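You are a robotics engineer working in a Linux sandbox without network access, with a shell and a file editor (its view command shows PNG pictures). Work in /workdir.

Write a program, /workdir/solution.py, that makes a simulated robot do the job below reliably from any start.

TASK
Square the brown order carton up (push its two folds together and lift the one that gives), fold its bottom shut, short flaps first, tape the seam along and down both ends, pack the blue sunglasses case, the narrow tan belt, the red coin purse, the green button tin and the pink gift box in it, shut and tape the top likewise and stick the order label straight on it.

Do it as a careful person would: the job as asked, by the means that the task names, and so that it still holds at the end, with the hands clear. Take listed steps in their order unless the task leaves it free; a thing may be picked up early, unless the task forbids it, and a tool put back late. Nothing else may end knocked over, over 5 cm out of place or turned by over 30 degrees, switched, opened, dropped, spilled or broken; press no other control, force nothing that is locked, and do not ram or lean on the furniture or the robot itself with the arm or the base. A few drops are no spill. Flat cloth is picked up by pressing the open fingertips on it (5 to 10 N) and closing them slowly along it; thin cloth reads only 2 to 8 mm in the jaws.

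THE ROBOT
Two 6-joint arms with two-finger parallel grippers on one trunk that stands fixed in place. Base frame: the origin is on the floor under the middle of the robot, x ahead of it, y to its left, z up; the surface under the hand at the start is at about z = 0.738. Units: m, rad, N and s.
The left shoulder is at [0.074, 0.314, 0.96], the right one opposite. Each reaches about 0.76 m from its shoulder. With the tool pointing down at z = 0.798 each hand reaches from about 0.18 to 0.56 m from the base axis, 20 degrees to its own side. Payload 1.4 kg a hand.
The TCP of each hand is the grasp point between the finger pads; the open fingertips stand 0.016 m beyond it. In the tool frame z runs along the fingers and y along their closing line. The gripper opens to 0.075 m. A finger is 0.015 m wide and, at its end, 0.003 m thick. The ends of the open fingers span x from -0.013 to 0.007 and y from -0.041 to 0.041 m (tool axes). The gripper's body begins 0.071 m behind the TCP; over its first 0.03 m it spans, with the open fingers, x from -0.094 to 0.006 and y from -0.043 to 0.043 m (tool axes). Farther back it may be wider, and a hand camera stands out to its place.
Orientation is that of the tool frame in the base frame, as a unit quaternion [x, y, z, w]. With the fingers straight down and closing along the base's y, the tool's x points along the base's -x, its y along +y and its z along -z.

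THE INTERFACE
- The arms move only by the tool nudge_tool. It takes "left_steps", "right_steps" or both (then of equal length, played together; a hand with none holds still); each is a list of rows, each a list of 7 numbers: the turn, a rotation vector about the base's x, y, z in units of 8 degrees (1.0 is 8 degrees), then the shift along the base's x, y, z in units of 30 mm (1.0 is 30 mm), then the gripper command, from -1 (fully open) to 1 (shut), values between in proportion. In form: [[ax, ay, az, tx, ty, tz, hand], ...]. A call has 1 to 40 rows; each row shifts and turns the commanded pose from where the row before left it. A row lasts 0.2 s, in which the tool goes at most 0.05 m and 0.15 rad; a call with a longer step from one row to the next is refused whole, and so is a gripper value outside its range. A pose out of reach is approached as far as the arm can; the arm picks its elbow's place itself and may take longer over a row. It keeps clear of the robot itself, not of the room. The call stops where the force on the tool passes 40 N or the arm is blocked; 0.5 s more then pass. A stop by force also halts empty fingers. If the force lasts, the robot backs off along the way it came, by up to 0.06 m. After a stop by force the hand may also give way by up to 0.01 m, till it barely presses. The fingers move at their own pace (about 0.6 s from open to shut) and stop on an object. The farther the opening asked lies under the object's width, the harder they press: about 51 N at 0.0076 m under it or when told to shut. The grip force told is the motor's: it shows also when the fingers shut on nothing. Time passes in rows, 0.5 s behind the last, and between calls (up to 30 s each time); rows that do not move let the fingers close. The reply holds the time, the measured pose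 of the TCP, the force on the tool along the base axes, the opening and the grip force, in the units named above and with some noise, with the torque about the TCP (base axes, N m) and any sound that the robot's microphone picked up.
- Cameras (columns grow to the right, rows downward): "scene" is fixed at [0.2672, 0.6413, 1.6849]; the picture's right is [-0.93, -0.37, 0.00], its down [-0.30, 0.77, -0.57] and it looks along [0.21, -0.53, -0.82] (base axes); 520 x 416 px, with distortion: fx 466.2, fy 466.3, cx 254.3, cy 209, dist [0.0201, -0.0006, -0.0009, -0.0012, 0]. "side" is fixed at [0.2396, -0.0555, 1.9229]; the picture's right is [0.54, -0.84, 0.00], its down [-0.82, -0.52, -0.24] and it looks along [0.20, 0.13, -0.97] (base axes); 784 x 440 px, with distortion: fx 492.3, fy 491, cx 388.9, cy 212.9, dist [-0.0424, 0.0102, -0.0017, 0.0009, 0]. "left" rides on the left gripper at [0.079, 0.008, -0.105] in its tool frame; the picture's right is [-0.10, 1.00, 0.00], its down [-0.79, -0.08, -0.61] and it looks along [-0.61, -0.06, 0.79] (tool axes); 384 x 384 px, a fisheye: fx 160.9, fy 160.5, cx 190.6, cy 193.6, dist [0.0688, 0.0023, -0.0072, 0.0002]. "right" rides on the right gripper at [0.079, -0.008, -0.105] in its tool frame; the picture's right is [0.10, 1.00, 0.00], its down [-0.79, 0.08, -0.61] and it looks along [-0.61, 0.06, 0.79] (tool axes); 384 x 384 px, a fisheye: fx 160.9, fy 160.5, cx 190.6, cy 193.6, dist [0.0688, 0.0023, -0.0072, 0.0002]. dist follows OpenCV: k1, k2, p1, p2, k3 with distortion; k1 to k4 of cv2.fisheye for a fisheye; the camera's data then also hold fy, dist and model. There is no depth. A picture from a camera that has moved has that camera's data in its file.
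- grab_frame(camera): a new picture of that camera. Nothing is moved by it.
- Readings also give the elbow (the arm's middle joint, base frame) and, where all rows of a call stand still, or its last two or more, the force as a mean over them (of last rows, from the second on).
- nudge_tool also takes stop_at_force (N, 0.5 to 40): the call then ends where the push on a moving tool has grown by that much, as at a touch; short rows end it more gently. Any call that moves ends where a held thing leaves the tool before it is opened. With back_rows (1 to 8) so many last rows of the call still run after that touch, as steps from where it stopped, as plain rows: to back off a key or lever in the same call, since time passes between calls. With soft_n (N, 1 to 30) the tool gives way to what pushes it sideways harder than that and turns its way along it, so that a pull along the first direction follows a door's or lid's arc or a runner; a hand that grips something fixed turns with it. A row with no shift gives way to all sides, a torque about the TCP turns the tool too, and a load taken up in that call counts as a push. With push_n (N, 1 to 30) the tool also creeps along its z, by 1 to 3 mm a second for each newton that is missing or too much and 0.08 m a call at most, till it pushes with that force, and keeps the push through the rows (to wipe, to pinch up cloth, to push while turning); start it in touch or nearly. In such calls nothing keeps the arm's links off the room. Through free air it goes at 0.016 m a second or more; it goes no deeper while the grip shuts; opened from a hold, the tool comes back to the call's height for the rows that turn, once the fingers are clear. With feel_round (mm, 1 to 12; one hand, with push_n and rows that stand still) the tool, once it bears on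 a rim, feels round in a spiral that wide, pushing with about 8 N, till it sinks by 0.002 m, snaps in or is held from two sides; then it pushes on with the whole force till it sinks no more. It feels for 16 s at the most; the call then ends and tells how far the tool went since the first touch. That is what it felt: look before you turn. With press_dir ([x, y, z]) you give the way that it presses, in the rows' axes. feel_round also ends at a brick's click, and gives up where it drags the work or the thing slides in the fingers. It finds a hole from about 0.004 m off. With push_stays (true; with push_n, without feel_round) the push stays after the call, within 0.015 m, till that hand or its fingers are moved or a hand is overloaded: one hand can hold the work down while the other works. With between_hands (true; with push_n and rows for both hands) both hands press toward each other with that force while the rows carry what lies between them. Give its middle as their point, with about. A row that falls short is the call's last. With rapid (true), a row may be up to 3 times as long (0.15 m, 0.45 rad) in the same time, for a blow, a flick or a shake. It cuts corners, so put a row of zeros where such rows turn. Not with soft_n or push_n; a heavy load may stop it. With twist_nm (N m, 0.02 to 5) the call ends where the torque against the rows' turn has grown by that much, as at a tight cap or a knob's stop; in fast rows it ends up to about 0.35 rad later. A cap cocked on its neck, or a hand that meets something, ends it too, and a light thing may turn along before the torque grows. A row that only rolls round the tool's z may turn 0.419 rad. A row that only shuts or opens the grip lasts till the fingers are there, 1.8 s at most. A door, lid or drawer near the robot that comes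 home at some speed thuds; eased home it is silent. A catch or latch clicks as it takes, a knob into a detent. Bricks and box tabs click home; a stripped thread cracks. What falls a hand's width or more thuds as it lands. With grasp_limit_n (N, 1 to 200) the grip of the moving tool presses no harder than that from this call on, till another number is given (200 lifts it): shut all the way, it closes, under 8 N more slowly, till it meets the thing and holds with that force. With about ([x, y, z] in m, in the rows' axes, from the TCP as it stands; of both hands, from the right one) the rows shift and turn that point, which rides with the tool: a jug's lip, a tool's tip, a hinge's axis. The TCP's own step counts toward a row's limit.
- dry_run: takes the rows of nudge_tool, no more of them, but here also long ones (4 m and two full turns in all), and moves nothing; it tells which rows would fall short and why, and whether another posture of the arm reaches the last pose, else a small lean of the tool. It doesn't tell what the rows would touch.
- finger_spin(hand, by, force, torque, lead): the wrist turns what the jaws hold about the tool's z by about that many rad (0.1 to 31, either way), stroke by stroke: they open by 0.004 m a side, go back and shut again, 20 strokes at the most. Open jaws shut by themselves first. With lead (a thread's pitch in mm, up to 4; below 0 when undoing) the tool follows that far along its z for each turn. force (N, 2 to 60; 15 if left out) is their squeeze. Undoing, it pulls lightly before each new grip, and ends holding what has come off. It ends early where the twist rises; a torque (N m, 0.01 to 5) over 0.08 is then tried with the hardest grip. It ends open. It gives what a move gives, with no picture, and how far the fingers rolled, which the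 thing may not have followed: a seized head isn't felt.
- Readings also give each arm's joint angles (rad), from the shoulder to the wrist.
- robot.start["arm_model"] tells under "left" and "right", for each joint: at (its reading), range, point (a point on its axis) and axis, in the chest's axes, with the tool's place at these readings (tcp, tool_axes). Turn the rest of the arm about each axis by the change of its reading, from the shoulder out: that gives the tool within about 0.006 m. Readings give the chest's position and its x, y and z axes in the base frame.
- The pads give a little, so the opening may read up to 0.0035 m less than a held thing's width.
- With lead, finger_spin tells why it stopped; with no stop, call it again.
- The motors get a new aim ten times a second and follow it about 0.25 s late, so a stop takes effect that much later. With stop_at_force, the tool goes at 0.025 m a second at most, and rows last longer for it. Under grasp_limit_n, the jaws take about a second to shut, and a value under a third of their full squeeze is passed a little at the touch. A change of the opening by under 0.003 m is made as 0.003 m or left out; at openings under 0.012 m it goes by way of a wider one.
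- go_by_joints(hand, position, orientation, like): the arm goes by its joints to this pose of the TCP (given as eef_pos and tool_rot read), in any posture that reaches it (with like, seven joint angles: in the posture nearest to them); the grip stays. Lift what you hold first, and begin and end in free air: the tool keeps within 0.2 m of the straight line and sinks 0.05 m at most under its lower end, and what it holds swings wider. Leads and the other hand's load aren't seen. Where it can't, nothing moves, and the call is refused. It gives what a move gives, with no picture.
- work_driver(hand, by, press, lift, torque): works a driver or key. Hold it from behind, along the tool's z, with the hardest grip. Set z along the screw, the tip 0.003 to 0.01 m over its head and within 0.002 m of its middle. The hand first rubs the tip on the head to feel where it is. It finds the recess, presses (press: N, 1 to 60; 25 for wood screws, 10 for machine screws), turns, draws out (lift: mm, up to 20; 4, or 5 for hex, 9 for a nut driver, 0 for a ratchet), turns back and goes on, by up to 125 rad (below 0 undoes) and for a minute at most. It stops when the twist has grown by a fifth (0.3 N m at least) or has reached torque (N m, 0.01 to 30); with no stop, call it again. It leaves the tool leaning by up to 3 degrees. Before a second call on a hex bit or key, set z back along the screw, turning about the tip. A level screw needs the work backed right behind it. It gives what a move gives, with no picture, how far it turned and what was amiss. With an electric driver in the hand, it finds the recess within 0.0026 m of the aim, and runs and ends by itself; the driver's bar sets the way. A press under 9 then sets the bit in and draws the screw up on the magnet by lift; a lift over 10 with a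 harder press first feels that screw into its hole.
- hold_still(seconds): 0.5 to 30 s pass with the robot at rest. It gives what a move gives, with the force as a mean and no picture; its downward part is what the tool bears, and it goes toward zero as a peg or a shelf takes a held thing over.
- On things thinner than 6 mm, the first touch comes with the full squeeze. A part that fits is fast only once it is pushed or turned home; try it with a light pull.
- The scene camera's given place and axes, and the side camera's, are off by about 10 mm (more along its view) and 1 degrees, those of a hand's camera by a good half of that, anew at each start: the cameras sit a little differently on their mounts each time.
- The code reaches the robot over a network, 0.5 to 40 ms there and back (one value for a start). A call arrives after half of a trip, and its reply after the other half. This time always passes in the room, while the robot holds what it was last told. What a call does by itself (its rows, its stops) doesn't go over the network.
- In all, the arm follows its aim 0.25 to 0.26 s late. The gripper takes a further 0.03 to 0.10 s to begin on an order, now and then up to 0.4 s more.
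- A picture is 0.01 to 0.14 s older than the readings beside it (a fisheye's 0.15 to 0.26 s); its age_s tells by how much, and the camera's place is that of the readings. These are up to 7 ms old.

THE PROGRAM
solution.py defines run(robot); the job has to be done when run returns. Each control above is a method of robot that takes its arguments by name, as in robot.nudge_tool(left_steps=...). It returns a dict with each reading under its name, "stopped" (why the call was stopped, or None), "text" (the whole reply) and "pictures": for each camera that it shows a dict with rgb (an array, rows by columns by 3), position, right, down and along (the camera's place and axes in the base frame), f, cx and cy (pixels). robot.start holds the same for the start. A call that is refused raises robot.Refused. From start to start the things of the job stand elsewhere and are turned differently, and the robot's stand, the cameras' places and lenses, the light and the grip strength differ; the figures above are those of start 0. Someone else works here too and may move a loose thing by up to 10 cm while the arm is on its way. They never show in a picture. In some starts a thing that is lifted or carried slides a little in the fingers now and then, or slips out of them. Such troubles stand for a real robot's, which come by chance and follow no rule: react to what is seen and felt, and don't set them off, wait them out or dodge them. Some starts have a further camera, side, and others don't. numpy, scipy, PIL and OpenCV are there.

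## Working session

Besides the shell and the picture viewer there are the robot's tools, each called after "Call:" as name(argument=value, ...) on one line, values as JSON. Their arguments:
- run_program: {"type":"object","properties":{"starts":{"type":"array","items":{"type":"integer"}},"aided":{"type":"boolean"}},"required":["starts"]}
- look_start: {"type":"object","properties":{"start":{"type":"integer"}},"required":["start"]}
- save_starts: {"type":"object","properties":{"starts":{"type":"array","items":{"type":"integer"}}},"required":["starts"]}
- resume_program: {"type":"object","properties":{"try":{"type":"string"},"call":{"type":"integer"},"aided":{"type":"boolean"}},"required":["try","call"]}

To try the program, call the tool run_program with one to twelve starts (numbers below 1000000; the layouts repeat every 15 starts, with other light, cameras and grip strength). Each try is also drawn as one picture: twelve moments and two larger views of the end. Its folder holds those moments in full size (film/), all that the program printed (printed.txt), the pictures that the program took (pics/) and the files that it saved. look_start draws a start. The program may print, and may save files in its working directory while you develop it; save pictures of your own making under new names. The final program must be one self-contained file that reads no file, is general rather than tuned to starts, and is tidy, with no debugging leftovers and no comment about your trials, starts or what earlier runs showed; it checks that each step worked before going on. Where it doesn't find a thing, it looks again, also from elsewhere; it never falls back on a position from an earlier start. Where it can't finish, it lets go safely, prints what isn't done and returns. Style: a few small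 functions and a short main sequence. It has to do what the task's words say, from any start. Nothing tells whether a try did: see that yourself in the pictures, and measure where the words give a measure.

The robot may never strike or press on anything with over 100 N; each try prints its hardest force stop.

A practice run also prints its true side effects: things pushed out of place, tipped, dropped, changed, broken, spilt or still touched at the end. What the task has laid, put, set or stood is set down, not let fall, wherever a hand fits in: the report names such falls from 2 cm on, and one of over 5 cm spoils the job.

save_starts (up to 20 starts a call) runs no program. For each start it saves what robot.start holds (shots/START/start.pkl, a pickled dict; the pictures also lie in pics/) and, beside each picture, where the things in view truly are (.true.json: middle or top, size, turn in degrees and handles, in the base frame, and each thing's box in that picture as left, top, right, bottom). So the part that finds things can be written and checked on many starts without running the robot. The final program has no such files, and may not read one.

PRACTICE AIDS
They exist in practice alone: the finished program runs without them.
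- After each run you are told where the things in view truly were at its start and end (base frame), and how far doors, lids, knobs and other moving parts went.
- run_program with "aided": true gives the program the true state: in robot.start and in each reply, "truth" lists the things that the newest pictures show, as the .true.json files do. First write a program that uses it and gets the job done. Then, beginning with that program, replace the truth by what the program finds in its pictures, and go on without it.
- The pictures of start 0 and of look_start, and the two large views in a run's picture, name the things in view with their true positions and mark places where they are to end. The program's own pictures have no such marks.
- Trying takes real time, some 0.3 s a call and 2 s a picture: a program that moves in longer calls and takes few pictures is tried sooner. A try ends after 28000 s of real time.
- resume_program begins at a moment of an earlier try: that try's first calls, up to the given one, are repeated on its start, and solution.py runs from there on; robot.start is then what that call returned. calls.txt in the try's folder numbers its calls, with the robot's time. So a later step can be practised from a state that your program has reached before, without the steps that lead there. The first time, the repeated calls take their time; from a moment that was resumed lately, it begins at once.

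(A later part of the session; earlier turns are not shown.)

Call:
run_program(starts=[210,211,212,213,214,215,216,217,218,219,220,221])

```text
start 210: the program ran to its end; ended at 1358 s after 741 calls; force stops 0; side effects: none; picture: runs/102_start210/film.png
truly, at the start (base frame, m): brown order carton middle [0.472, 0.035, 0.748], turned -72.0 degrees; blue sunglasses case middle [0.592, 0.384, 0.767], turned -170.0 degrees; brown order carton inside top [0.43, 0.021, 0.834], turned -72.0 degrees; narrow tan belt middle [0.651, 0.309, 0.764], turned -173.0 degrees; red coin purse middle [0.543, 0.465, 0.762], turned -168.0 degrees; green button tin middle [0.552, 0.297, 0.761], turned -153.0 degrees; pink gift box middle [0.637, 0.476, 0.765], turned -179.0 degrees; order label middle [0.49, -0.502, 0.821], turned -101.0 degrees; label feeder middle [0.516, -0.507, 0.783], turned -101.0 degrees; red tape gun middle [0.503, -0.347, 0.775], turned -3.0 degrees; brown order carton right bottom flap middle [0.451, -0.188, 0.751], turned to -0.0 degrees (shut 90.0, open 0.0); brown order carton back bottom flap middle [0.437, -0.156, 0.758], turned to 0.0 degrees (shut 90.0, open 0.0); brown order carton back wall middle [0.526, -0.126, 0.758], turned to 178.0 degrees (shut 90.0, open 0.0)
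truly, at the end (base frame, m): brown order carton middle [0.522, 0.024, 0.798], turned -91.0 degrees; blue sunglasses case middle [0.477, -0.006, 0.77], turned 87.0 degrees; brown order carton inside top [0.436, 0.025, 0.754], turned -91.0 degrees; narrow tan belt middle [0.399, -0.033, 0.767], turned 129.0 degrees; red coin purse middle [0.475, -0.009, 0.799], turned 89.0 degrees; green button tin middle [0.392, -0.038, 0.793], turned 132.0 degrees; pink gift box middle [0.399, 0.025, 0.765], turned 15.0 degrees; order label middle [0.391, 0.021, 0.851], turned -1.0 degrees; label feeder middle [0.516, -0.507, 0.783], turned -101.0 degrees; brown order carton left wall middle [0.437, 0.144, 0.798], turned to 87.7 degrees (shut 90.0, open 0.0); brown order carton left top flap middle [0.438, 0.101, 0.844], turned to 91.7 degrees (shut 90.0, open 0.0); red tape gun middle [0.501, -0.35, 0.775], turned -3.0 degrees; cream picking tray middle [0.591, 0.389, 0.752], turned -173.0 degrees
truly, parts that move: brown order carton right bottom flap turns from 90 (shut) to 0 (open) degrees: -0 at the start, -0 to 156.3 on the way, 89.7 at the end; brown order carton back bottom flap turns from 90 (shut) to 0 (open) degrees: 0 at the start, 0 to 90.4 on the way, 90 at the end; brown order carton back wall turns from 90 (shut) to 0 (open) degrees: 178 at the start, 45 to 178 on the way, 92.3 at the end; brown order carton left top flap turns from 90 (shut) to 0 (open) degrees: 0 at the start, 0 to 150.8 on the way, 91.7 at the end; brown order carton left wall turns from 90 (shut) to 0 (open) degrees: 2 at the start, 2 to 135 on the way, 87.7 at the end; brown order carton back top flap turns from 90 (shut) to 0 (open) degrees: 0 at the start, 0 to 90.4 on the way, 90.2 at the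 end; brown order carton left bottom flap turns from 90 (shut) to 0 (open) degrees: 0 at the start, 0 to 154.1 on the way, 89.7 at the end; brown order carton front bottom flap turns from 90 (shut) to 0 (open) degrees: 0 at the start, 0 to 90.4 on the way, 90 at the end

start 211: the program ran to its end; ended at 1369 s after 774 calls; force stops 0; side effects: none; picture: runs/102_start211/film.png
truly, at the start (base frame, m): blue sunglasses case middle [0.58, 0.314, 0.762], turned 55.0 degrees; brown order carton inside top [0.42, 0.014, 0.829], turned -122.0 degrees; narrow tan belt middle [0.485, 0.326, 0.759], turned 52.0 degrees; red coin purse middle [0.672, 0.293, 0.757], turned 57.0 degrees; green button tin middle [0.547, 0.404, 0.756], turned 72.0 degrees; pink gift box middle [0.614, 0.218, 0.76], turned 46.0 degrees; order label middle [0.454, -0.646, 0.816], turned -74.0 degrees; brown order carton back bottom flap middle [0.288, -0.104, 0.752], turned to 0.0 degrees (shut 90.0, open 0.0); brown order carton back wall middle [0.368, -0.154, 0.752], turned to 178.0 degrees (shut 90.0, open 0.0); brown order carton right bottom flap middle [0.273, -0.136, 0.745], turned to -0.0 degrees (shut 90.0, open 0.0); brown order carton back top flap middle [0.447, -0.203, 0.752], turned to 0.0 degrees (shut 90.0, open 0.0); brown order carton front bottom flap middle [0.378, 0.04, 0.742], turned to 0.0 degrees (shut 90.0, open 0.0); brown order carton left bottom flap middle [0.4, 0.068, 0.749], turned to 0.0 degrees (shut 90.0, open 0.0); brown order carton left wall middle [0.476, 0.02, 0.749], turned to 2.0 degrees (shut 90.0, open 0.0); brown order carton front top flap middle [0.537, -0.059, 0.742], turned to 0.0 degrees (shut 90.0, open 0.0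); brown order carton left top flap middle [0.552, -0.027, 0.749], turned to 0.0 degrees (shut 90.0, open 0.0)
truly, at the end (base frame, m): brown order carton middle [0.525, 0.024, 0.793], turned -90.0 degrees; blue sunglasses case middle [0.483, -0.007, 0.765], turned -88.0 degrees; brown order carton inside top [0.438, 0.024, 0.748], turned -90.0 degrees; narrow tan belt middle [0.407, -0.04, 0.762], turned -113.0 degrees; red coin purse middle [0.481, -0.009, 0.794], turned -90.0 degrees; green button tin middle [0.396, -0.044, 0.787], turned -86.0 degrees; pink gift box middle [0.403, 0.025, 0.759], turned -80.0 degrees; order label middle [0.396, 0.017, 0.846], turned -1.0 degrees; red tape gun middle [0.385, -0.45, 0.77], turned -12.0 degrees; label feeder middle [0.479, -0.639, 0.778], turned -74.0 degrees
truly, parts that move: brown order carton back bottom flap turns from 90 (shut) to 0 (open) degrees: 0 at the start, 0 to 90.4 on the way, 90 at the end; brown order carton back wall turns from 90 (shut) to 0 (open) degrees: 178 at the start, 45 to 178 on the way, 92.1 at the end; brown order carton right bottom flap turns from 90 (shut) to 0 (open) degrees: -0 at the start, -0 to 154.3 on the way, 89.7 at the end; brown order carton back top flap turns from 90 (shut) to 0 (open) degrees: 0 at the start, -0.5 to 90.3 on the way, 90.2 at the end; brown order carton front bottom flap turns from 90 (shut) to 0 (open) degrees: 0 at the start, 0 to 90.4 on the way, 90 at the end; brown order carton left bottom flap turns from 90 (shut) to 0 (open) degrees: 0 at the start, 0 to 153.9 on the way, 89.7 at the end; brown order carton left wall turns from 90 (shut) to 0 (open) degrees: 2 at the start, 2 to 135 on the way, 87.9 at the end; brown order carton front top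 flap turns from 90 (shut) to 0 (open) degrees: 0 at the start, -1.3 to 90.2 on the way, 90.2 at the end

start 212: the program ran to its end; ended at 1270 s after 698 calls; force stops 0; side effects: none; picture: runs/102_start212/film.png
truly, at the start (base frame, m): brown order carton middle [0.393, 0.117, 0.745], turned -79.0 degrees; blue sunglasses case middle [0.454, 0.428, 0.764], turned 132.0 degrees; brown order carton inside top [0.349, 0.109, 0.831], turned -79.0 degrees; narrow tan belt middle [0.422, 0.337, 0.761], turned 129.0 degrees; red coin purse middle [0.495, 0.513, 0.759], turned 134.0 degrees; green button tin middle [0.359, 0.415, 0.758], turned 149.0 degrees; pink gift box middle [0.555, 0.439, 0.762], turned 123.0 degrees; order label middle [0.429, -0.47, 0.818], turned -97.0 degrees; brown order carton back bottom flap middle [0.332, -0.067, 0.755], turned to 0.0 degrees (shut 90.0, open 0.0); brown order carton front bottom flap middle [0.301, 0.099, 0.745], turned to 0.0 degrees (shut 90.0, open 0.0); brown order carton left bottom flap middle [0.298, 0.135, 0.752], turned to 0.0 degrees (shut 90.0, open 0.0); brown order carton back wall middle [0.425, -0.05, 0.755], turned to 178.0 degrees (shut 90.0, open 0.0); brown order carton left wall middle [0.387, 0.151, 0.752], turned to 2.0 degrees (shut 90.0, open 0.0); brown order carton back top flap middle [0.517, -0.033, 0.755], turned to 0.0 degrees (shut 90.0, open 0.0); brown order carton front top flap middle [0.486, 0.134, 0.745], turned to 0.0 degrees (shut 90.0, open 0.0); brown order carton left top flap middle [0.475, 0.168, 0.752], turned to 0.0 degrees (shut 90.0, open 0.0)
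truly, at the end (base frame, m): brown order carton middle [0.535, 0.033, 0.795], turned -88.0 degrees; blue sunglasses case middle [0.49, -0.002, 0.767], turned 95.0 degrees; narrow tan belt middle [0.416, -0.031, 0.764], turned 53.0 degrees; red coin purse middle [0.495, -0.006, 0.796], turned 95.0 degrees; green button tin middle [0.409, -0.036, 0.79], turned 20.0 degrees; pink gift box middle [0.412, 0.029, 0.762], turned -82.0 degrees; order label middle [0.407, 0.025, 0.848], turned 0.0 degrees; label feeder middle [0.455, -0.474, 0.78], turned -97.0 degrees; red tape gun middle [0.412, -0.317, 0.772], turned -3.0 degrees; cream picking tray middle [0.456, 0.43, 0.749], turned 129.0 degrees; brown order carton left wall middle [0.445, 0.149, 0.795], turned to 87.8 degrees (shut 90.0, open 0.0)
truly, parts that move: brown order carton back bottom flap turns from 90 (shut) to 0 (open) degrees: 0 at the start, 0 to 90.4 on the way, 90 at the end; brown order carton front bottom flap turns from 90 (shut) to 0 (open) degrees: 0 at the start, 0 to 90.4 on the way, 90 at the end; brown order carton left bottom flap turns from 90 (shut) to 0 (open) degrees: 0 at the start, 0 to 153.2 on the way, 89.7 at the end; brown order carton back wall turns from 90 (shut) to 0 (open) degrees: 178 at the start, 45 to 178 on the way, 92.2 at the end; brown order carton left wall turns from 90 (shut) to 0 (open) degrees: 2 at the start, 2 to 135 on the way, 87.8 at the end; brown order carton back top flap turns from 90 (shut) to 0 (open) degrees: 0 at the start, -0.1 to 90.5 on the way, 90.2 at the end; brown order carton front top flap turns from 90 (shut) to 0 (open) degrees: 0 at the start, -1.3 to 90.3 on the way, 90.2 at the end; brown order carton left top flap turns from 90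 (shut) to 0 (open) degrees: 0 at the start, 0 to 151.8 on the way, 92.4 at the end

start 213: the program ran to its end; ended at 1214 s after 682 calls; force stops 5, the hardest at 48 N; side effects: ord gun is still touched; picture: runs/102_start213/film.png
truly, at the start (base frame, m): brown order carton middle [0.477, 0.017, 0.738], turned -99.0 degrees; blue sunglasses case middle [0.559, 0.337, 0.757], turned -46.0 degrees; brown order carton inside top [0.433, 0.024, 0.825], turned -99.0 degrees; narrow tan belt middle [0.588, 0.429, 0.754], turned -49.0 degrees; red coin purse middle [0.521, 0.25, 0.752], turned -44.0 degrees; green button tin middle [0.654, 0.353, 0.752], turned -29.0 degrees; pink gift box middle [0.458, 0.322, 0.756], turned -55.0 degrees; order label middle [0.363, -0.558, 0.812], turned -117.0 degrees; brown order carton back bottom flap middle [0.358, -0.136, 0.748], turned to 0.0 degrees (shut 90.0, open 0.0); brown order carton back wall middle [0.451, -0.151, 0.748], turned to 178.0 degrees (shut 90.0, open 0.0); brown order carton front bottom flap middle [0.384, 0.032, 0.738], turned to 0.0 degrees (shut 90.0, open 0.0); brown order carton left bottom flap middle [0.394, 0.066, 0.745], turned to 0.0 degrees (shut 90.0, open 0.0); brown order carton left wall middle [0.483, 0.052, 0.745], turned to 2.0 degrees (shut 90.0, open 0.0); brown order carton back top flap middle [0.544, -0.165, 0.748], turned to 0.0 degrees (shut 90.0, open 0.0); brown order carton front top flap middle [0.57, 0.003, 0.738], turned to 0.0 degrees (shut 90.0, open 0.0); brown order carton left top flap middle [0.571, 0.038, 0.745], turned to 0.0 degrees (shut 90.0, open 0.0)
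truly, at the end (base frame, m): brown order carton middle [0.463, 0.118, 0.789], turned -20.0 degrees; blue sunglasses case middle [0.477, 0.066, 0.761], turned -23.0 degrees; brown order carton inside top [0.433, 0.037, 0.744], turned -20.0 degrees; narrow tan belt middle [0.477, -0.017, 0.757], turned -50.0 degrees; red coin purse middle [0.479, 0.064, 0.79], turned -22.0 degrees; green button tin middle [0.477, -0.025, 0.783], turned 11.0 degrees; pink gift box middle [0.419, 0.004, 0.755], turned -8.0 degrees; order label middle [0.363, -0.558, 0.812], turned -117.0 degrees; brown order carton front top flap middle [0.448, 0.078, 0.839], turned to 90.3 degrees (shut 90.0, open 0.0); red tape gun middle [0.412, -0.339, 0.765], turned -61.0 degrees; brown order carton left top flap middle [0.363, 0.064, 0.833], turned to 92.8 degrees (shut 90.0, open 0.0); brown order carton back top flap middle [0.424, -0.006, 0.839], turned to 90.2 degrees (shut 90.0, open 0.0); brown order carton right top flap middle [0.509, 0.007, 0.836], turned to 90.0 degrees (shut 90.0, open 0.0); brown order carton front bottom flap middle [0.448, 0.078, 0.738], turned to 90.0 degrees (shut 90.0, open 0.0); brown order carton left wall middle [0.322, 0.078, 0.789], turned to 87.7 degrees (shut 90.0, open 0.0); brown order carton left bottom flap middle [0.363, 0.064, 0.742], turned to 89.7 degrees (shut 90.0, open 0.0)
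truly, parts that move: brown order carton back bottom flap turns from 90 (shut) to 0 (open) degrees: 0 at the start, 0 to 90.4 on the way, 90.1 at the end; brown order carton back wall turns from 90 (shut) to 0 (open) degrees: 178 at the start, 46.1 to 178 on the way, 92.3 at the end; brown order carton front bottom flap turns from 90 (shut) to 0 (open) degrees: 0 at the start, 0 to 90.4 on the way, 90 at the end; brown order carton left bottom flap turns from 90 (shut) to 0 (open) degrees: 0 at the start, 0 to 156 on the way, 89.7 at the end; brown order carton left wall turns from 90 (shut) to 0 (open) degrees: 2 at the start, 2 to 133.9 on the way, 87.7 at the end; brown order carton back top flap turns from 90 (shut) to 0 (open) degrees: 0 at the start, -0.6 to 90.3 on the way, 90.2 at the end; brown order carton front top flap turns from 90 (shut) to 0 (open) degrees: 0 at the start, -1.2 to 90.3 on the way, 90.3 at the end; brown order carton left top flap turns from 90 (shut) to 0 (open) degrees: 0 at the start, 0 to 152.5 on the way, 92.8 at the end
Trying again: a move was stopped: stopped in row 4 (right hand): the force on the tool passed its limit at 46 N (the readings are from after the stop); the commanded pose is now the measured one.
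Trying again: a move was stopped: stopped in row 6 (right hand): the force on the tool passed its limit at 44 N (the readings are from after the stop); the commanded pose is now the measured one.
Trying again: a move was stopped: stopped in row 6 (right hand): the force on the tool passed its limit at 48 N (the readings are from after the stop); the commanded pose is now the measured one.
Stopping: a move was stopped: stopped in row 6 (right hand): the force on the tool passed its limit at 46 N (the readings are from after the stop); the commanded pose is now the measured one. Not done: taping the top, taking the label, sticking it on

start 214: the program ran to its end; ended at 1407 s after 763 calls; force stops 0; side effects: none; picture: runs/102_start214/film.png
truly, at the start (base frame, m): blue sunglasses case middle [0.521, 0.509, 0.765], turned -55.0 degrees; brown order carton inside top [0.467, 0.159, 0.833], turned -95.0 degrees; narrow tan belt middle [0.565, 0.595, 0.762], turned -58.0 degrees; red coin purse middle [0.47, 0.43, 0.76], turned -53.0 degrees; green button tin middle [0.617, 0.51, 0.76], turned -38.0 degrees; pink gift box middle [0.419, 0.51, 0.763], turned -64.0 degrees; order label middle [0.549, -0.458, 0.819], turned -74.0 degrees; brown order carton back bottom flap middle [0.403, -0.006, 0.756], turned to 0.0 degrees (shut 90.0, open 0.0); brown order carton right bottom flap middle [0.404, -0.041, 0.749], turned to -0.0 degrees (shut 90.0, open 0.0); brown order carton front bottom flap middle [0.418, 0.163, 0.746], turned to 0.0 degrees (shut 90.0, open 0.0); brown order carton left bottom flap middle [0.425, 0.198, 0.753], turned to 0.0 degrees (shut 90.0, open 0.0); brown order carton back wall middle [0.497, -0.014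, 0.756], turned to 178.0 degrees (shut 90.0, open 0.0); brown order carton left wall middle [0.514, 0.19, 0.753], turned to 2.0 degrees (shut 90.0, open 0.0); brown order carton back top flap middle [0.59, -0.022, 0.756], turned to 0.0 degrees (shut 90.0, open 0.0); brown order carton front top flap middle [0.605, 0.147, 0.746], turned to 0.0 degrees (shut 90.0, open 0.0); cream picking tray middle [0.519, 0.508, 0.75], turned -58.0 degrees
truly, at the end (base frame, m): brown order carton middle [0.532, 0.018, 0.797], turned -92.0 degrees; blue sunglasses case middle [0.487, -0.016, 0.768], turned -89.0 degrees; brown order carton inside top [0.445, 0.021, 0.752], turned -92.0 degrees; narrow tan belt middle [0.412, -0.044, 0.765], turned -110.0 degrees; red coin purse middle [0.485, -0.017, 0.797], turned -88.0 degrees; green button tin middle [0.406, -0.047, 0.791], turned -112.0 degrees; pink gift box middle [0.412, 0.02, 0.763], turned 94.0 degrees; order label middle [0.399, 0.017, 0.849], turned -1.0 degrees; label feeder middle [0.574, -0.451, 0.782], turned -74.0 degrees; red tape gun middle [0.484, -0.284, 0.773], turned 4.0 degrees; cream picking tray middle [0.52, 0.51, 0.75], turned -57.0 degrees; brown order carton left wall middle [0.449, 0.139, 0.797], turned to 87.8 degrees (shut 90.0, open 0.0); brown order carton left top flap middle [0.449, 0.096, 0.843], turned to 91.1 degrees (shut 90.0, open 0.0)
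truly, parts that move: brown order carton back bottom flap turns from 90 (shut) to 0 (open) degrees: 0 at the start, 0 to 90.4 on the way, 90 at the end; brown order carton right bottom flap turns from 90 (shut) to 0 (open) degrees: -0 at the start, -0 to 154.4 on the way, 89.7 at the end; brown order carton front bottom flap turns from 90 (shut) to 0 (open) degrees: 0 at the start, 0 to 90.4 on the way, 90 at the end; brown order carton left bottom flap turns from 90 (shut) to 0 (open) degrees: 0 at the start, 0 to 152.9 on the way, 89.7 at the end; brown order carton back wall turns from 90 (shut) to 0 (open) degrees: 178 at the start, 45 to 178 on the way, 92.2 at the end; brown order carton left wall turns from 90 (shut) to 0 (open) degrees: 2 at the start, 2 to 135 on the way, 87.8 at the end; brown order carton back top flap turns from 90 (shut) to 0 (open) degrees: 0 at the start, -0.4 to 90.3 on the way, 90.2 at the end; brown order carton front top flap turns from 90 (shut) to 0 (open) degrees: 0 at the start, -1.2 to 90.3 on the way, 90.2 at the end

start 215: the program ran to its end; ended at 1336 s after 719 calls; force stops 0; side effects: none; picture: runs/102_start215/film.png
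truly, at the start (base frame, m): blue sunglasses case middle [0.459, 0.41, 0.753], turned 26.0 degrees; brown order carton inside top [0.371, 0.073, 0.82], turned -78.0 degrees; narrow tan belt middle [0.381, 0.466, 0.75], turned 23.0 degrees; red coin purse middle [0.529, 0.346, 0.748], turned 28.0 degrees; green button tin middle [0.473, 0.505, 0.747], turned 43.0 degrees; pink gift box middle [0.441, 0.31, 0.751], turned 17.0 degrees; order label middle [0.483, -0.529, 0.807], turned -102.0 degrees; brown order carton back bottom flap middle [0.356, -0.103, 0.743], turned to 0.0 degrees (shut 90.0, open 0.0); brown order carton front bottom flap middle [0.323, 0.063, 0.733], turned to 0.0 degrees (shut 90.0, open 0.0); brown order carton left bottom flap middle [0.319, 0.099, 0.74], turned to 0.0 degrees (shut 90.0, open 0.0); brown order carton back wall middle [0.448, -0.084, 0.743], turned to 178.0 degrees (shut 90.0, open 0.0); brown order carton left wall middle [0.407, 0.117, 0.74], turned to 2.0 degrees (shut 90.0, open 0.0); cream picking tray middle [0.46, 0.407, 0.738], turned 23.0 degrees; brown order carton back top flap middle [0.54, -0.065, 0.743], turned to 0.0 degrees (shut 90.0, open 0.0); brown order carton front top flap middle [0.506, 0.101, 0.733], turned to 0.0 degrees (shut 90.0, open 0.0); brown order carton left top flap middle [0.496, 0.135, 0.74], turned to 0.0 degrees (shut 90.0, open 0.0)
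truly, at the end (base frame, m): brown order carton middle [0.539, 0.028, 0.784], turned -90.0 degrees; blue sunglasses case middle [0.497, -0.002, 0.756], turned -92.0 degrees; narrow tan belt middle [0.419, -0.034, 0.753], turned -51.0 degrees; red coin purse middle [0.496, -0.014, 0.785], turned -88.0 degrees; green button tin middle [0.411, -0.044, 0.778], turned -11.0 degrees; pink gift box middle [0.419, 0.023, 0.75], turned 13.0 degrees; order label middle [0.409, 0.027, 0.837], turned -1.0 degrees; cream picking tray middle [0.46, 0.407, 0.738], turned 23.0 degrees; red tape gun middle [0.479, -0.355, 0.761], turned 9.0 degrees; label feeder middle [0.508, -0.534, 0.769], turned -102.0 degrees
truly, parts that move: brown order carton back bottom flap turns from 90 (shut) to 0 (open) degrees: 0 at the start, 0 to 90.3 on the way, 90 at the end; brown order carton front bottom flap turns from 90 (shut) to 0 (open) degrees: 0 at the start, 0 to 90.3 on the way, 90 at the end; brown order carton left bottom flap turns from 90 (shut) to 0 (open) degrees: 0 at the start, 0 to 149.9 on the way, 89.7 at the end; brown order carton back wall turns from 90 (shut) to 0 (open) degrees: 178 at the start, 45 to 178 on the way, 92.3 at the end; brown order carton left wall turns from 90 (shut) to 0 (open) degrees: 2 at the start, 2 to 135 on the way, 87.7 at the end; brown order carton back top flap turns from 90 (shut) to 0 (open) degrees: 0 at the start, -0.3 to 90.3 on the way, 90.2 at the end; brown order carton front top flap turns from 90 (shut) to 0 (open) degrees: 0 at the start, -1.2 to 90.3 on the way, 90.2 at the end; brown order carton left top flap turns from 90 (shut) to 0 (open) degrees: 0 at the start, 0 to 147.2 on the way, 90 at the end
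Trying again: a move was stopped: stopped in row 5 (left hand): the held thing left the tool; the commanded pose is now the measured one.

start 216: the program ran to its end; ended at 1604 s after 877 calls; force stops 0; side effects: none; picture: runs/102_start216/film.png
truly, at the start (base frame, m): brown order carton middle [0.425, 0.238, 0.735], turned -64.0 degrees; blue sunglasses case middle [0.5, 0.589, 0.755], turned 24.0 degrees; brown order carton inside top [0.385, 0.218, 0.822], turned -64.0 degrees; narrow tan belt middle [0.423, 0.647, 0.752], turned 21.0 degrees; red coin purse middle [0.568, 0.524, 0.75], turned 26.0 degrees; green button tin middle [0.516, 0.684, 0.749], turned 41.0 degrees; pink gift box middle [0.48, 0.489, 0.753], turned 15.0 degrees; order label middle [0.55, -0.355, 0.809], turned -52.0 degrees; brown order carton back bottom flap middle [0.415, 0.044, 0.745], turned to 0.0 degrees (shut 90.0, open 0.0); brown order carton front bottom flap middle [0.34, 0.197, 0.735], turned to 0.0 degrees (shut 90.0, open 0.0); brown order carton left bottom flap middle [0.329, 0.23, 0.742], turned to 0.0 degrees (shut 90.0, open 0.0); brown order carton back wall middle [0.499, 0.085, 0.745], turned to 178.0 degrees (shut 90.0, open 0.0); brown order carton left wall middle [0.409, 0.269, 0.742], turned to 2.0 degrees (shut 90.0, open 0.0); brown order carton back top flap middle [0.584, 0.126, 0.745], turned to 0.0 degrees (shut 90.0, open 0.0); brown order carton front top flap middle [0.509, 0.279, 0.735], turned to 0.0 degrees (shut 90.0, open 0.0); brown order carton left top flap middle [0.49, 0.309, 0.742], turned to 0.0 degrees (shut 90.0, open 0.0)
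truly, at the end (base frame, m): brown order carton middle [0.516, 0.038, 0.786], turned -87.0 degrees; blue sunglasses case middle [0.478, 0.009, 0.758], turned -89.0 degrees; brown order carton inside top [0.43, 0.034, 0.741], turned -87.0 degrees; narrow tan belt middle [0.396, -0.031, 0.755], turned -140.0 degrees; red coin purse middle [0.477, 0.004, 0.787], turned -88.0 degrees; green button tin middle [0.393, -0.029, 0.78], turned -156.0 degrees; pink gift box middle [0.392, 0.031, 0.752], turned -85.0 degrees; order label middle [0.389, 0.022, 0.839], turned 4.0 degrees; label feeder middle [0.57, -0.339, 0.771], turned -52.0 degrees; brown order carton left wall middle [0.423, 0.152, 0.786], turned to 87.8 degrees (shut 90.0, open 0.0); brown order carton left top flap middle [0.427, 0.109, 0.831], turned to 92.5 degrees (shut 90.0, open 0.0)
truly, parts that move: brown order carton back bottom flap turns from 90 (shut) to 0 (open) degrees: 0 at the start, 0 to 90.4 on the way, 90 at the end; brown order carton front bottom flap turns from 90 (shut) to 0 (open) degrees: 0 at the start, 0 to 90.4 on the way, 90 at the end; brown order carton left bottom flap turns from 90 (shut) to 0 (open) degrees: 0 at the start, 0 to 154.7 on the way, 89.7 at the end; brown order carton back wall turns from 90 (shut) to 0 (open) degrees: 178 at the start, 45 to 178 on the way, 92.2 at the end; brown order carton left wall turns from 90 (shut) to 0 (open) degrees: 2 at the start, 2 to 135 on the way, 87.8 at the end; brown order carton back top flap turns from 90 (shut) to 0 (open) degrees: 0 at the start, -1 to 90.3 on the way, 90.2 at the end; brown order carton front top flap turns from 90 (shut) to 0 (open) degrees: 0 at the start, -1.2 to 90.3 on the way, 90 at the end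; brown order carton left top flap turns from 90 (shut) to 0 (open) degrees: 0 at the start, 0 to 152.5 on the way, 92.5 at the end
Trying again: the tape has not caught.

start 217: the program ran to its end; ended at 1404 s after 775 calls; force stops 0; side effects: none; picture: runs/102_start217/film.png
truly, at the start (base frame, m): brown order carton middle [0.501, 0.057, 0.747], turned -109.0 degrees; blue sunglasses case middle [0.617, 0.435, 0.766], turned -176.0 degrees; brown order carton inside top [0.459, 0.072, 0.833], turned -109.0 degrees; narrow tan belt middle [0.669, 0.354, 0.763], turned -179.0 degrees; red coin purse middle [0.575, 0.52, 0.761], turned -174.0 degrees; green button tin middle [0.569, 0.352, 0.76], turned -159.0 degrees; pink gift box middle [0.67, 0.523, 0.764], turned 175.0 degrees; order label middle [0.553, -0.482, 0.82], turned -120.0 degrees; brown order carton back bottom flap middle [0.357, -0.073, 0.756], turned to 0.0 degrees (shut 90.0, open 0.0); brown order carton right bottom flap middle [0.349, -0.107, 0.75], turned to -0.0 degrees (shut 90.0, open 0.0); brown order carton back wall middle [0.445, -0.103, 0.756], turned to 178.0 degrees (shut 90.0, open 0.0); brown order carton front bottom flap middle [0.412, 0.088, 0.747], turned to 0.0 degrees (shut 90.0, open 0.0); brown order carton left bottom flap middle [0.427, 0.12, 0.754], turned to 0.0 degrees (shut 90.0, open 0.0); brown order carton left wall middle [0.512, 0.09, 0.754], turned to 2.0 degrees (shut 90.0, open 0.0); brown order carton back top flap middle [0.534, -0.134, 0.756], turned to 0.0 degrees (shut 90.0, open 0.0); brown order carton front top flap middle [0.59, 0.027, 0.747], turned to 0.0 degrees (shut 90.0, open 0.0)
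truly, at the end (base frame, m): brown order carton middle [0.533, 0.013, 0.797], turned -93.0 degrees; blue sunglasses case middle [0.494, -0.015, 0.769], turned 88.0 degrees; brown order carton inside top [0.447, 0.017, 0.753], turned -93.0 degrees; narrow tan belt middle [0.412, -0.043, 0.766], turned 120.0 degrees; red coin purse middle [0.49, -0.019, 0.798], turned 89.0 degrees; green button tin middle [0.405, -0.048, 0.792], turned 63.0 degrees; pink gift box middle [0.412, 0.016, 0.764], turned 89.0 degrees; order label middle [0.402, 0.016, 0.85], turned -4.0 degrees; red tape gun middle [0.477, -0.32, 0.774], turned -6.0 degrees; label feeder middle [0.576, -0.495, 0.782], turned -120.0 degrees; brown order carton left wall middle [0.452, 0.135, 0.797], turned to 87.7 degrees (shut 90.0, open 0.0); cream picking tray middle [0.619, 0.443, 0.751], turned -178.0 degrees; brown order carton left top flap middle [0.452, 0.092, 0.843], turned to 91.9 degrees (shut 90.0, open 0.0); brown order carton right wall middle [0.441, -0.108, 0.797], turned to 87.7 degrees (shut 90.0, open 0.0); brown order carton right top flap middle [0.441, -0.065, 0.844], turned to 89.9 degrees (shut 90.0, open 0.0)
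truly, parts that move: brown order carton back bottom flap turns from 90 (shut) to 0 (open) degrees: 0 at the start, 0 to 90.4 on the way, 90 at the end; brown order carton right bottom flap turns from 90 (shut) to 0 (open) degrees: -0 at the start, -0 to 154.2 on the way, 89.7 at the end; brown order carton back wall turns from 90 (shut) to 0 (open) degrees: 178 at the start, 45 to 178 on the way, 92.3 at the end; brown order carton front bottom flap turns from 90 (shut) to 0 (open) degrees: 0 at the start, 0 to 90.4 on the way, 90 at the end; brown order carton left bottom flap turns from 90 (shut) to 0 (open) degrees: 0 at the start, 0 to 153 on the way, 89.7 at the end; brown order carton left wall turns from 90 (shut) to 0 (open) degrees: 2 at the start, 2 to 135 on the way, 87.7 at the end; brown order carton back top flap turns from 90 (shut) to 0 (open) degrees: 0 at the start, -1.4 to 90.5 on the way, 90.2 at the end; brown order carton front top flap turns from 90 (shut) to 0 (open) degrees: 0 at the start, -1.2 to 90.3 on the way, 90.2 at the end
Trying again: the right hand finds no free way.

start 218: the program ran to its end; ended at 1342 s after 736 calls; force stops 0; side effects: none; picture: runs/102_start218/film.png
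truly, at the start (base frame, m): brown order carton middle [0.43, 0.15, 0.75], turned -84.0 degrees; blue sunglasses case middle [0.594, 0.458, 0.769], turned -1.0 degrees; brown order carton inside top [0.385, 0.145, 0.837], turned -84.0 degrees; narrow tan belt middle [0.549, 0.543, 0.766], turned -4.0 degrees; red coin purse middle [0.629, 0.37, 0.764], turned 1.0 degrees; green button tin middle [0.649, 0.537, 0.764], turned 16.0 degrees; pink gift box middle [0.534, 0.376, 0.767], turned -10.0 degrees; order label middle [0.481, -0.439, 0.823], turned -114.0 degrees; brown order carton back bottom flap middle [0.353, -0.028, 0.76], turned to 0.0 degrees (shut 90.0, open 0.0); brown order carton front bottom flap middle [0.336, 0.141, 0.75], turned to 0.0 degrees (shut 90.0, open 0.0); brown order carton left bottom flap middle [0.337, 0.176, 0.757], turned to 0.0 degrees (shut 90.0, open 0.0); brown order carton back wall middle [0.446, -0.019, 0.76], turned to 178.0 degrees (shut 90.0, open 0.0); brown order carton left wall middle [0.426, 0.185, 0.757], turned to 2.0 degrees (shut 90.0, open 0.0); brown order carton back top flap middle [0.539, -0.01, 0.76], turned to 0.0 degrees (shut 90.0, open 0.0); brown order carton front top flap middle [0.523, 0.159, 0.75], turned to 0.0 degrees (shut 90.0, open 0.0); brown order carton left top flap middle [0.516, 0.193, 0.757], turned to 0.0 degrees (shut 90.0, open 0.0)
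truly, at the end (base frame, m): brown order carton middle [0.534, 0.023, 0.8], turned -90.0 degrees; blue sunglasses case middle [0.493, -0.01, 0.772], turned -91.0 degrees; brown order carton inside top [0.447, 0.023, 0.756], turned -90.0 degrees; narrow tan belt middle [0.416, -0.038, 0.769], turned -70.0 degrees; red coin purse middle [0.493, -0.011, 0.801], turned -89.0 degrees; green button tin middle [0.412, -0.04, 0.795], turned -84.0 degrees; pink gift box middle [0.412, 0.022, 0.767], turned 12.0 degrees; order label middle [0.403, 0.021, 0.853], turned 0.0 degrees; label feeder middle [0.505, -0.45, 0.786], turned -114.0 degrees
truly, parts that move: brown order carton back bottom flap turns from 90 (shut) to 0 (open) degrees: 0 at the start, 0 to 90.4 on the way, 90 at the end; brown order carton front bottom flap turns from 90 (shut) to 0 (open) degrees: 0 at the start, 0 to 90.4 on the way, 90 at the end; brown order carton left bottom flap turns from 90 (shut) to 0 (open) degrees: 0 at the start, 0 to 153.6 on the way, 89.7 at the end; brown order carton back wall turns from 90 (shut) to 0 (open) degrees: 178 at the start, 45 to 178 on the way, 92.3 at the end; brown order carton left wall turns from 90 (shut) to 0 (open) degrees: 2 at the start, 2 to 135 on the way, 87.7 at the end; brown order carton back top flap turns from 90 (shut) to 0 (open) degrees: 0 at the start, -0.4 to 90.5 on the way, 90.2 at the end; brown order carton front top flap turns from 90 (shut) to 0 (open) degrees: 0 at the start, -1.3 to 90.3 on the way, 90.2 at the end; brown order carton left top flap turns from 90 (shut) to 0 (open) degrees: 0 at the start, 0 to 151.2 on the way, 91.9 at the end

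start 219: the program ran to its end; ended at 1744 s after 978 calls; force stops 0; side effects: none; picture: runs/102_start219/film.png
truly, at the start (base frame, m): brown order carton middle [0.376, 0.087, 0.748], turned -58.0 degrees; blue sunglasses case middle [0.573, 0.443, 0.767], turned -95.0 degrees; brown order carton inside top [0.339, 0.063, 0.835], turned -58.0 degrees; narrow tan belt middle [0.661, 0.481, 0.764], turned -98.0 degrees; red coin purse middle [0.483, 0.416, 0.762], turned -93.0 degrees; green button tin middle [0.647, 0.382, 0.762], turned -78.0 degrees; pink gift box middle [0.496, 0.51, 0.766], turned -104.0 degrees; order label middle [0.312, -0.537, 0.822], turned -81.0 degrees; brown order carton front bottom flap middle [0.297, 0.036, 0.748], turned to 0.0 degrees (shut 90.0, open 0.0); brown order carton left bottom flap middle [0.282, 0.068, 0.755], turned to 0.0 degrees (shut 90.0, open 0.0); brown order carton back bottom flap middle [0.388, -0.107, 0.758], turned to 0.0 degrees (shut 90.0, open 0.0); brown order carton left wall middle [0.358, 0.116, 0.755], turned to 2.0 degrees (shut 90.0, open 0.0); brown order carton back wall middle [0.467, -0.057, 0.758], turned to 178.0 degrees (shut 90.0, open 0.0); brown order carton left top flap middle [0.434, 0.164, 0.755], turned to 0.0 degrees (shut 90.0, open 0.0); brown order carton front top flap middle [0.456, 0.137, 0.748], turned to 0.0 degrees (shut 90.0, open 0.0); brown order carton back top flap middle [0.546, -0.007, 0.758], turned to 0.0 degrees (shut 90.0, open 0.0)
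truly, at the end (base frame, m): brown order carton middle [0.538, 0.017, 0.799], turned -92.0 degrees; blue sunglasses case middle [0.494, -0.015, 0.771], turned -95.0 degrees; brown order carton inside top [0.451, 0.02, 0.754], turned -92.0 degrees; narrow tan belt middle [0.413, -0.045, 0.768], turned -173.0 degrees; red coin purse middle [0.497, -0.027, 0.8], turned 90.0 degrees; green button tin middle [0.406, -0.05, 0.793], turned -159.0 degrees; pink gift box middle [0.417, 0.012, 0.765], turned 98.0 degrees; order label middle [0.41, 0.018, 0.851], turned -2.0 degrees; label feeder middle [0.338, -0.533, 0.784], turned -81.0 degrees; red tape gun middle [0.384, -0.367, 0.775], turned -5.0 degrees; cream picking tray middle [0.572, 0.449, 0.752], turned -99.0 degrees
truly, parts that move: brown order carton front bottom flap turns from 90 (shut) to 0 (open) degrees: 0 at the start, 0 to 90.3 on the way, 90 at the end; brown order carton left bottom flap turns from 90 (shut) to 0 (open) degrees: 0 at the start, 0 to 149.4 on the way, 89.7 at the end; brown order carton back bottom flap turns from 90 (shut) to 0 (open) degrees: 0 at the start, 0 to 90.3 on the way, 90 at the end; brown order carton left wall turns from 90 (shut) to 0 (open) degrees: 2 at the start, 2 to 135 on the way, 87.7 at the end; brown order carton back wall turns from 90 (shut) to 0 (open) degrees: 178 at the start, 45 to 178 on the way, 92.3 at the end; brown order carton left top flap turns from 90 (shut) to 0 (open) degrees: 0 at the start, 0 to 148.4 on the way, 90.1 at the end; brown order carton front top flap turns from 90 (shut) to 0 (open) degrees: 0 at the start, -1.2 to 90.1 on the way, 90 at the end; brown order carton back top flap turns from 90 (shut) to 0 (open) degrees: 0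 at the start, -1.5 to 90.3 on the way, 90.1 at the end
Trying again: the tape has gaps.

start 220: the program ran to its end; ended at 1344 s after 729 calls; force stops 0; side effects: none; picture: runs/102_start220/film.png
truly, at the start (base frame, m): brown order carton middle [0.434, 0.142, 0.75], turned -60.0 degrees; blue sunglasses case middle [0.417, 0.552, 0.769], turned 114.0 degrees; brown order carton inside top [0.395, 0.119, 0.837], turned -60.0 degrees; narrow tan belt middle [0.359, 0.475, 0.766], turned 111.0 degrees; red coin purse middle [0.482, 0.62, 0.764], turned 116.0 degrees; green button tin middle [0.322, 0.568, 0.764], turned 131.0 degrees; pink gift box middle [0.517, 0.532, 0.768], turned 105.0 degrees; order label middle [0.477, -0.394, 0.824], turned -98.0 degrees; brown order carton front bottom flap middle [0.353, 0.095, 0.75], turned to 0.0 degrees (shut 90.0, open 0.0); brown order carton left bottom flap middle [0.339, 0.127, 0.757], turned to 0.0 degrees (shut 90.0, open 0.0); brown order carton back bottom flap middle [0.439, -0.052, 0.76], turned to 0.0 degrees (shut 90.0, open 0.0); brown order carton left wall middle [0.416, 0.172, 0.757], turned to 2.0 degrees (shut 90.0, open 0.0); brown order carton back wall middle [0.52, -0.004, 0.76], turned to 178.0 degrees (shut 90.0, open 0.0); cream picking tray middle [0.42, 0.553, 0.754], turned 111.0 degrees; brown order carton left top flap middle [0.494, 0.218, 0.757], turned to 0.0 degrees (shut 90.0, open 0.0); brown order carton front top flap middle [0.515, 0.19, 0.75], turned to 0.0 degrees (shut 90.0, open 0.0)
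truly, at the end (base frame, m): brown order carton middle [0.531, 0.037, 0.801], turned -90.0 degrees; blue sunglasses case middle [0.491, 0.001, 0.772], turned 97.0 degrees; brown order carton inside top [0.444, 0.036, 0.756], turned -90.0 degrees; narrow tan belt middle [0.412, -0.032, 0.77], turned -56.0 degrees; red coin purse middle [0.481, 0.0, 0.801], turned -94.0 degrees; green button tin middle [0.399, -0.027, 0.795], turned 4.0 degrees; pink gift box middle [0.409, 0.038, 0.767], turned 94.0 degrees; order label middle [0.4, 0.034, 0.853], turned -1.0 degrees; label feeder middle [0.503, -0.398, 0.786], turned -98.0 degrees; cream picking tray middle [0.425, 0.556, 0.754], turned 111.0 degrees; red tape gun middle [0.422, -0.24, 0.777], turned 2.0 degrees; brown order carton left wall middle [0.443, 0.155, 0.801], turned to 87.8 degrees (shut 90.0, open 0.0)
truly, parts that move: brown order carton front bottom flap turns from 90 (shut) to 0 (open) degrees: 0 at the start, 0 to 90.4 on the way, 90 at the end; brown order carton left bottom flap turns from 90 (shut) to 0 (open) degrees: 0 at the start, 0 to 152.7 on the way, 89.7 at the end; brown order carton back bottom flap turns from 90 (shut) to 0 (open) degrees: 0 at the start, 0 to 90.3 on the way, 90 at the end; brown order carton left wall turns from 90 (shut) to 0 (open) degrees: 2 at the start, 2 to 135 on the way, 87.8 at the end; brown order carton back wall turns from 90 (shut) to 0 (open) degrees: 178 at the start, 45 to 178 on the way, 92.2 at the end; brown order carton left top flap turns from 90 (shut) to 0 (open) degrees: 0 at the start, 0 to 156.3 on the way, 95.1 at the end; brown order carton front top flap turns from 90 (shut) to 0 (open) degrees: 0 at the start, -1.3 to 90.3 on the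 way, 90.2 at the end; brown order carton right bottom flap turns from 90 (shut) to 0 (open) degrees: -0 at the start, -0 to 152.2 on the way, 89.7 at the end

start 221: the program ran to its end; ended at 1389 s after 754 calls; force stops 0; side effects: none; picture: runs/102_start221/film.png
truly, at the start (base frame, m): brown order carton middle [0.486, 0.133, 0.751], turned -70.0 degrees; blue sunglasses case middle [0.595, 0.466, 0.771], turned -68.0 degrees; brown order carton inside top [0.444, 0.117, 0.838], turned -70.0 degrees; narrow tan belt middle [0.657, 0.54, 0.768], turned -71.0 degrees; red coin purse middle [0.527, 0.401, 0.766], turned -66.0 degrees; green button tin middle [0.689, 0.446, 0.765], turned -51.0 degrees; pink gift box middle [0.496, 0.491, 0.769], turned -77.0 degrees; order label middle [0.613, -0.443, 0.825], turned -55.0 degrees; brown order carton front bottom flap middle [0.398, 0.101, 0.751], turned to 0.0 degrees (shut 90.0, open 0.0); brown order carton back bottom flap middle [0.457, -0.059, 0.761], turned to 0.0 degrees (shut 90.0, open 0.0); brown order carton left bottom flap middle [0.39, 0.135, 0.758], turned to 0.0 degrees (shut 90.0, open 0.0); brown order carton back wall middle [0.545, -0.027, 0.761], turned to 178.0 degrees (shut 90.0, open 0.0); brown order carton left wall middle [0.474, 0.166, 0.758], turned to 2.0 degrees (shut 90.0, open 0.0); red tape gun middle [0.541, -0.241, 0.779], turned -1.0 degrees; brown order carton front top flap middle [0.574, 0.165, 0.751], turned to 0.0 degrees (shut 90.0, open 0.0); brown order carton left top flap middle [0.559, 0.197, 0.758], turned to 0.0 degrees (shut 90.0, open 0.0)
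truly, at the end (base frame, m): brown order carton middle [0.529, 0.014, 0.802], turned -93.0 degrees; blue sunglasses case middle [0.489, -0.014, 0.774], turned -102.0 degrees; brown order carton inside top [0.442, 0.019, 0.757], turned -93.0 degrees; narrow tan belt middle [0.402, -0.041, 0.771], turned -145.0 degrees; red coin purse middle [0.481, -0.017, 0.803], turned 87.0 degrees; green button tin middle [0.395, -0.046, 0.796], turned -148.0 degrees; pink gift box middle [0.405, 0.017, 0.768], turned 91.0 degrees; order label middle [0.4, 0.016, 0.855], turned -3.0 degrees; brown order carton left wall middle [0.448, 0.137, 0.802], turned to 87.7 degrees (shut 90.0, open 0.0); brown order carton left top flap middle [0.448, 0.094, 0.847], turned to 92.8 degrees (shut 90.0, open 0.0); label feeder middle [0.635, -0.429, 0.787], turned -55.0 degrees
truly, parts that move: brown order carton front bottom flap turns from 90 (shut) to 0 (open) degrees: 0 at the start, 0 to 90.4 on the way, 90 at the end; brown order carton back bottom flap turns from 90 (shut) to 0 (open) degrees: 0 at the start, 0 to 90.3 on the way, 90 at the end; brown order carton left bottom flap turns from 90 (shut) to 0 (open) degrees: 0 at the start, 0 to 156.1 on the way, 89.7 at the end; brown order carton back wall turns from 90 (shut) to 0 (open) degrees: 178 at the start, 45 to 178 on the way, 92.3 at the end; brown order carton left wall turns from 90 (shut) to 0 (open) degrees: 2 at the start, 2 to 135 on the way, 87.7 at the end; brown order carton front top flap turns from 90 (shut) to 0 (open) degrees: 0 at the start, -1.3 to 90.3 on the way, 90.2 at the end; brown order carton left top flap turns from 90 (shut) to 0 (open) degrees: 0 at the start, 0 to 152.8 on the way, 92.8 at the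 end; brown order carton right bottom flap turns from 90 (shut) to 0 (open) degrees: -0 at the start, -0 to 153 on the way, 89.7 at the end
```

View /workdir/runs/102_start213/film.png

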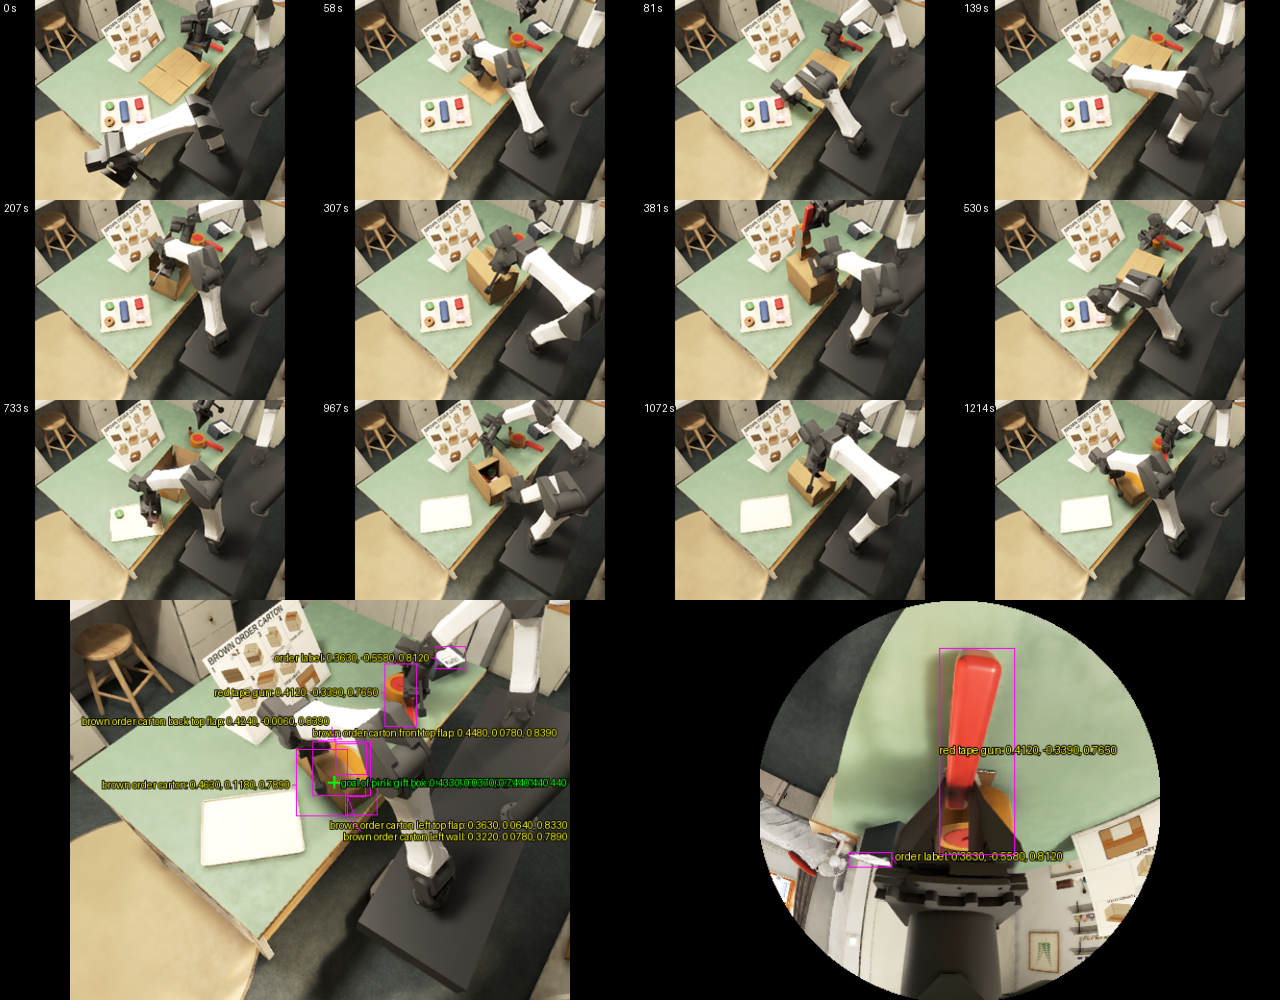

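```bash
cd /workdir; ls runs/102_start213 runs/102_start213/film; ls runs/102_start213/pics | tail -50 | tr '\n' ' '; tail -75 runs/102_start213/calls.txt | tr '\n' ';'; cat rebuild.py; cat peek.sh
```

```text
runs/102_start213:
calls.txt
film
film.png
pics
printed.txt
solution.py

runs/102_start213/film:
00_0s.png
01_58s.png
02_81s.png
03_139s.png
04_207s.png
05_307s.png
06_381s.png
07_530s.png
08_733s.png
09_967s.png
10_1072s.png
11_1214s.png
554_left.json 554_left.png 557_left.json 557_left.png 560_right.json 560_right.png 571_left.json 571_left.png 574_right.json 574_right.png 577_left.json 577_left.png 580_right.json 580_right.png 588_left.json 588_left.png 591_right.json 591_right.png 600_left.json 600_left.png 603_right.json 603_right.png 636_left.json 636_left.png 639_right.json 639_right.png 642_left.json 642_left.png 645_right.json 645_right.png 648_right.json 648_right.png 651_right.json 651_right.png 654_right.json 654_right.png 665_right.json 665_right.png 668_right.json 668_right.png 671_right.json 671_right.png 679_left.json 679_left.png 715_right.json 715_right.png 718_right.json 718_right.png 721_right.json 721_right.png 608 1068.3 s nudge_tool;609 1069.4 s nudge_tool;610 1070.7 s nudge_tool;611 1071.8 s nudge_tool;612 1075.8 s nudge_tool;613 1076.8 s hold_still;614 1076.8 s grab_frame;615 1079.1 s nudge_tool;616 1080.1 s hold_still;617 1080.1 s grab_frame;618 1087.2 s nudge_tool;619 1088.2 s hold_still;620 1088.2 s grab_frame;621 1090.2 s nudge_tool;622 1091.5 s nudge_tool;623 1092.6 s nudge_tool;624 1093.5 s nudge_tool;625 1097.5 s nudge_tool;626 1100.3 s nudge_tool;627 1101.3 s hold_still;628 1101.3 s grab_frame;629 1103.5 s nudge_tool;630 1104.6 s nudge_tool;631 1108.5 s nudge_tool;632 1110.6 s nudge_tool;633 1111.9 s nudge_tool;634 1114.0 s nudge_tool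;635 1116.2 s nudge_tool;636 1118.3 s nudge_tool;637 1119.8 s nudge_tool;638 1120.9 s nudge_tool;639 1122.6 s nudge_tool;640 1124.8 s nudge_tool;641 1127.3 s nudge_tool;642 1131.9 s nudge_tool;643 1135.6 s nudge_tool;644 1138.7 s nudge_tool;645 1143.0 s nudge_tool;646 1145.7 s nudge_tool;647 1147.4 s nudge_tool;648 1148.9 s nudge_tool;649 1150.0 s nudge_tool;650 1151.4 s nudge_tool;651 1153.1 s nudge_tool;652 1155.6 s nudge_tool;653 1157.3 s nudge_tool;654 1162.0 s nudge_tool;655 1165.3 s nudge_tool;656 1171.0 s nudge_tool;657 1173.2 s nudge_tool;658 1174.5 s nudge_tool;659 1176.6 s nudge_tool;660 1177.7 s nudge_tool;661 1180.5 s nudge_tool;662 1181.5 s hold_still;663 1181.5 s grab_frame;664 1183.1 s nudge_tool;665 1184.1 s hold_still;666 1184.1 s grab_frame;667 1188.4 s nudge_tool;668 1189.4 s hold_still;669 1189.5 s grab_frame;670 1191.4 s nudge_tool;671 1192.7 s nudge_tool;672 1193.6 s nudge_tool;673 1197.0 s nudge_tool;674 1199.2 s nudge_tool;675 1202.4 s nudge_tool;676 1204.6 s nudge_tool;677 1205.6 s nudge_tool;678 1207.8 s nudge_tool;679 1208.8 s nudge_tool;680 1211.1 s nudge_tool;681 1212.0 s nudge_tool;682 1214.4 s nudge_tool;"""rebuilds the views of an unlogged run from its pics folder"""
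from dev import *
import glob,json
def rebuild(run,like):
    nom={}
    for n in (3,4):
        v=view(like,n);nom[v.hand]=v.mount
    out=[]
    for f in sorted(glob.glob(f'/workdir/runs/{run}/pics/*.json'),key=lambda f:int(f.split('/')[-1].split('_')[0])):
        n,h=f.split('/')[-1][:-5].split('_')
        if int(n)==0 or h not in HANDS: continue
        p=json.load(open(f));p['rgb']=cv2.imread(f[:-4]+'png')[...,::-1].copy()
        q=solve_arm(h,pointing(p['position'],p['along'],p['down'])@inverse(nom[h]))[0]
        v=View(h,p,q);v.n=int(n);v.cover(*arm_balls(h,q,hand_balls(.075 if len(out)<16 else 0)));out.append(v)
    for a,b in zip(out[:16:2],out[1:16:2]):
        a.cover(*arm_balls(b.hand,b.joints,hand_balls(.075)));b.cover(*arm_balls(a.hand,a.joints,hand_balls(.075)))
    off,mounts=calibrate(out[:16]);g={h:table_colour([v for v in out[:16] if v.hand==h]) for h in HANDS}
    for i,v in enumerate(out):
        v.green=g[v.hand]
        if i>=16: v.mount=mounts[v.hand];v.pose=tool_pose(v.hand,v.joints+off[v.hand])@v.mount
    return out,off,mounts
#!/bin/bash
cat > /workdir/solution.py <<F
import sys; sys.path.insert(0,'/workdir')
from seq import *
def run(robot):
    rig=Rig(Spy(robot))
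    with open('out.txt','w',1) as f, contextlib.redirect_stdout(f):
        print(robot.start['text']);pickle.dump(robot.start,open('start.pkl','wb'));snap(rig,'scene','left','right');st(rig,'now');${1:-pass}
F
```

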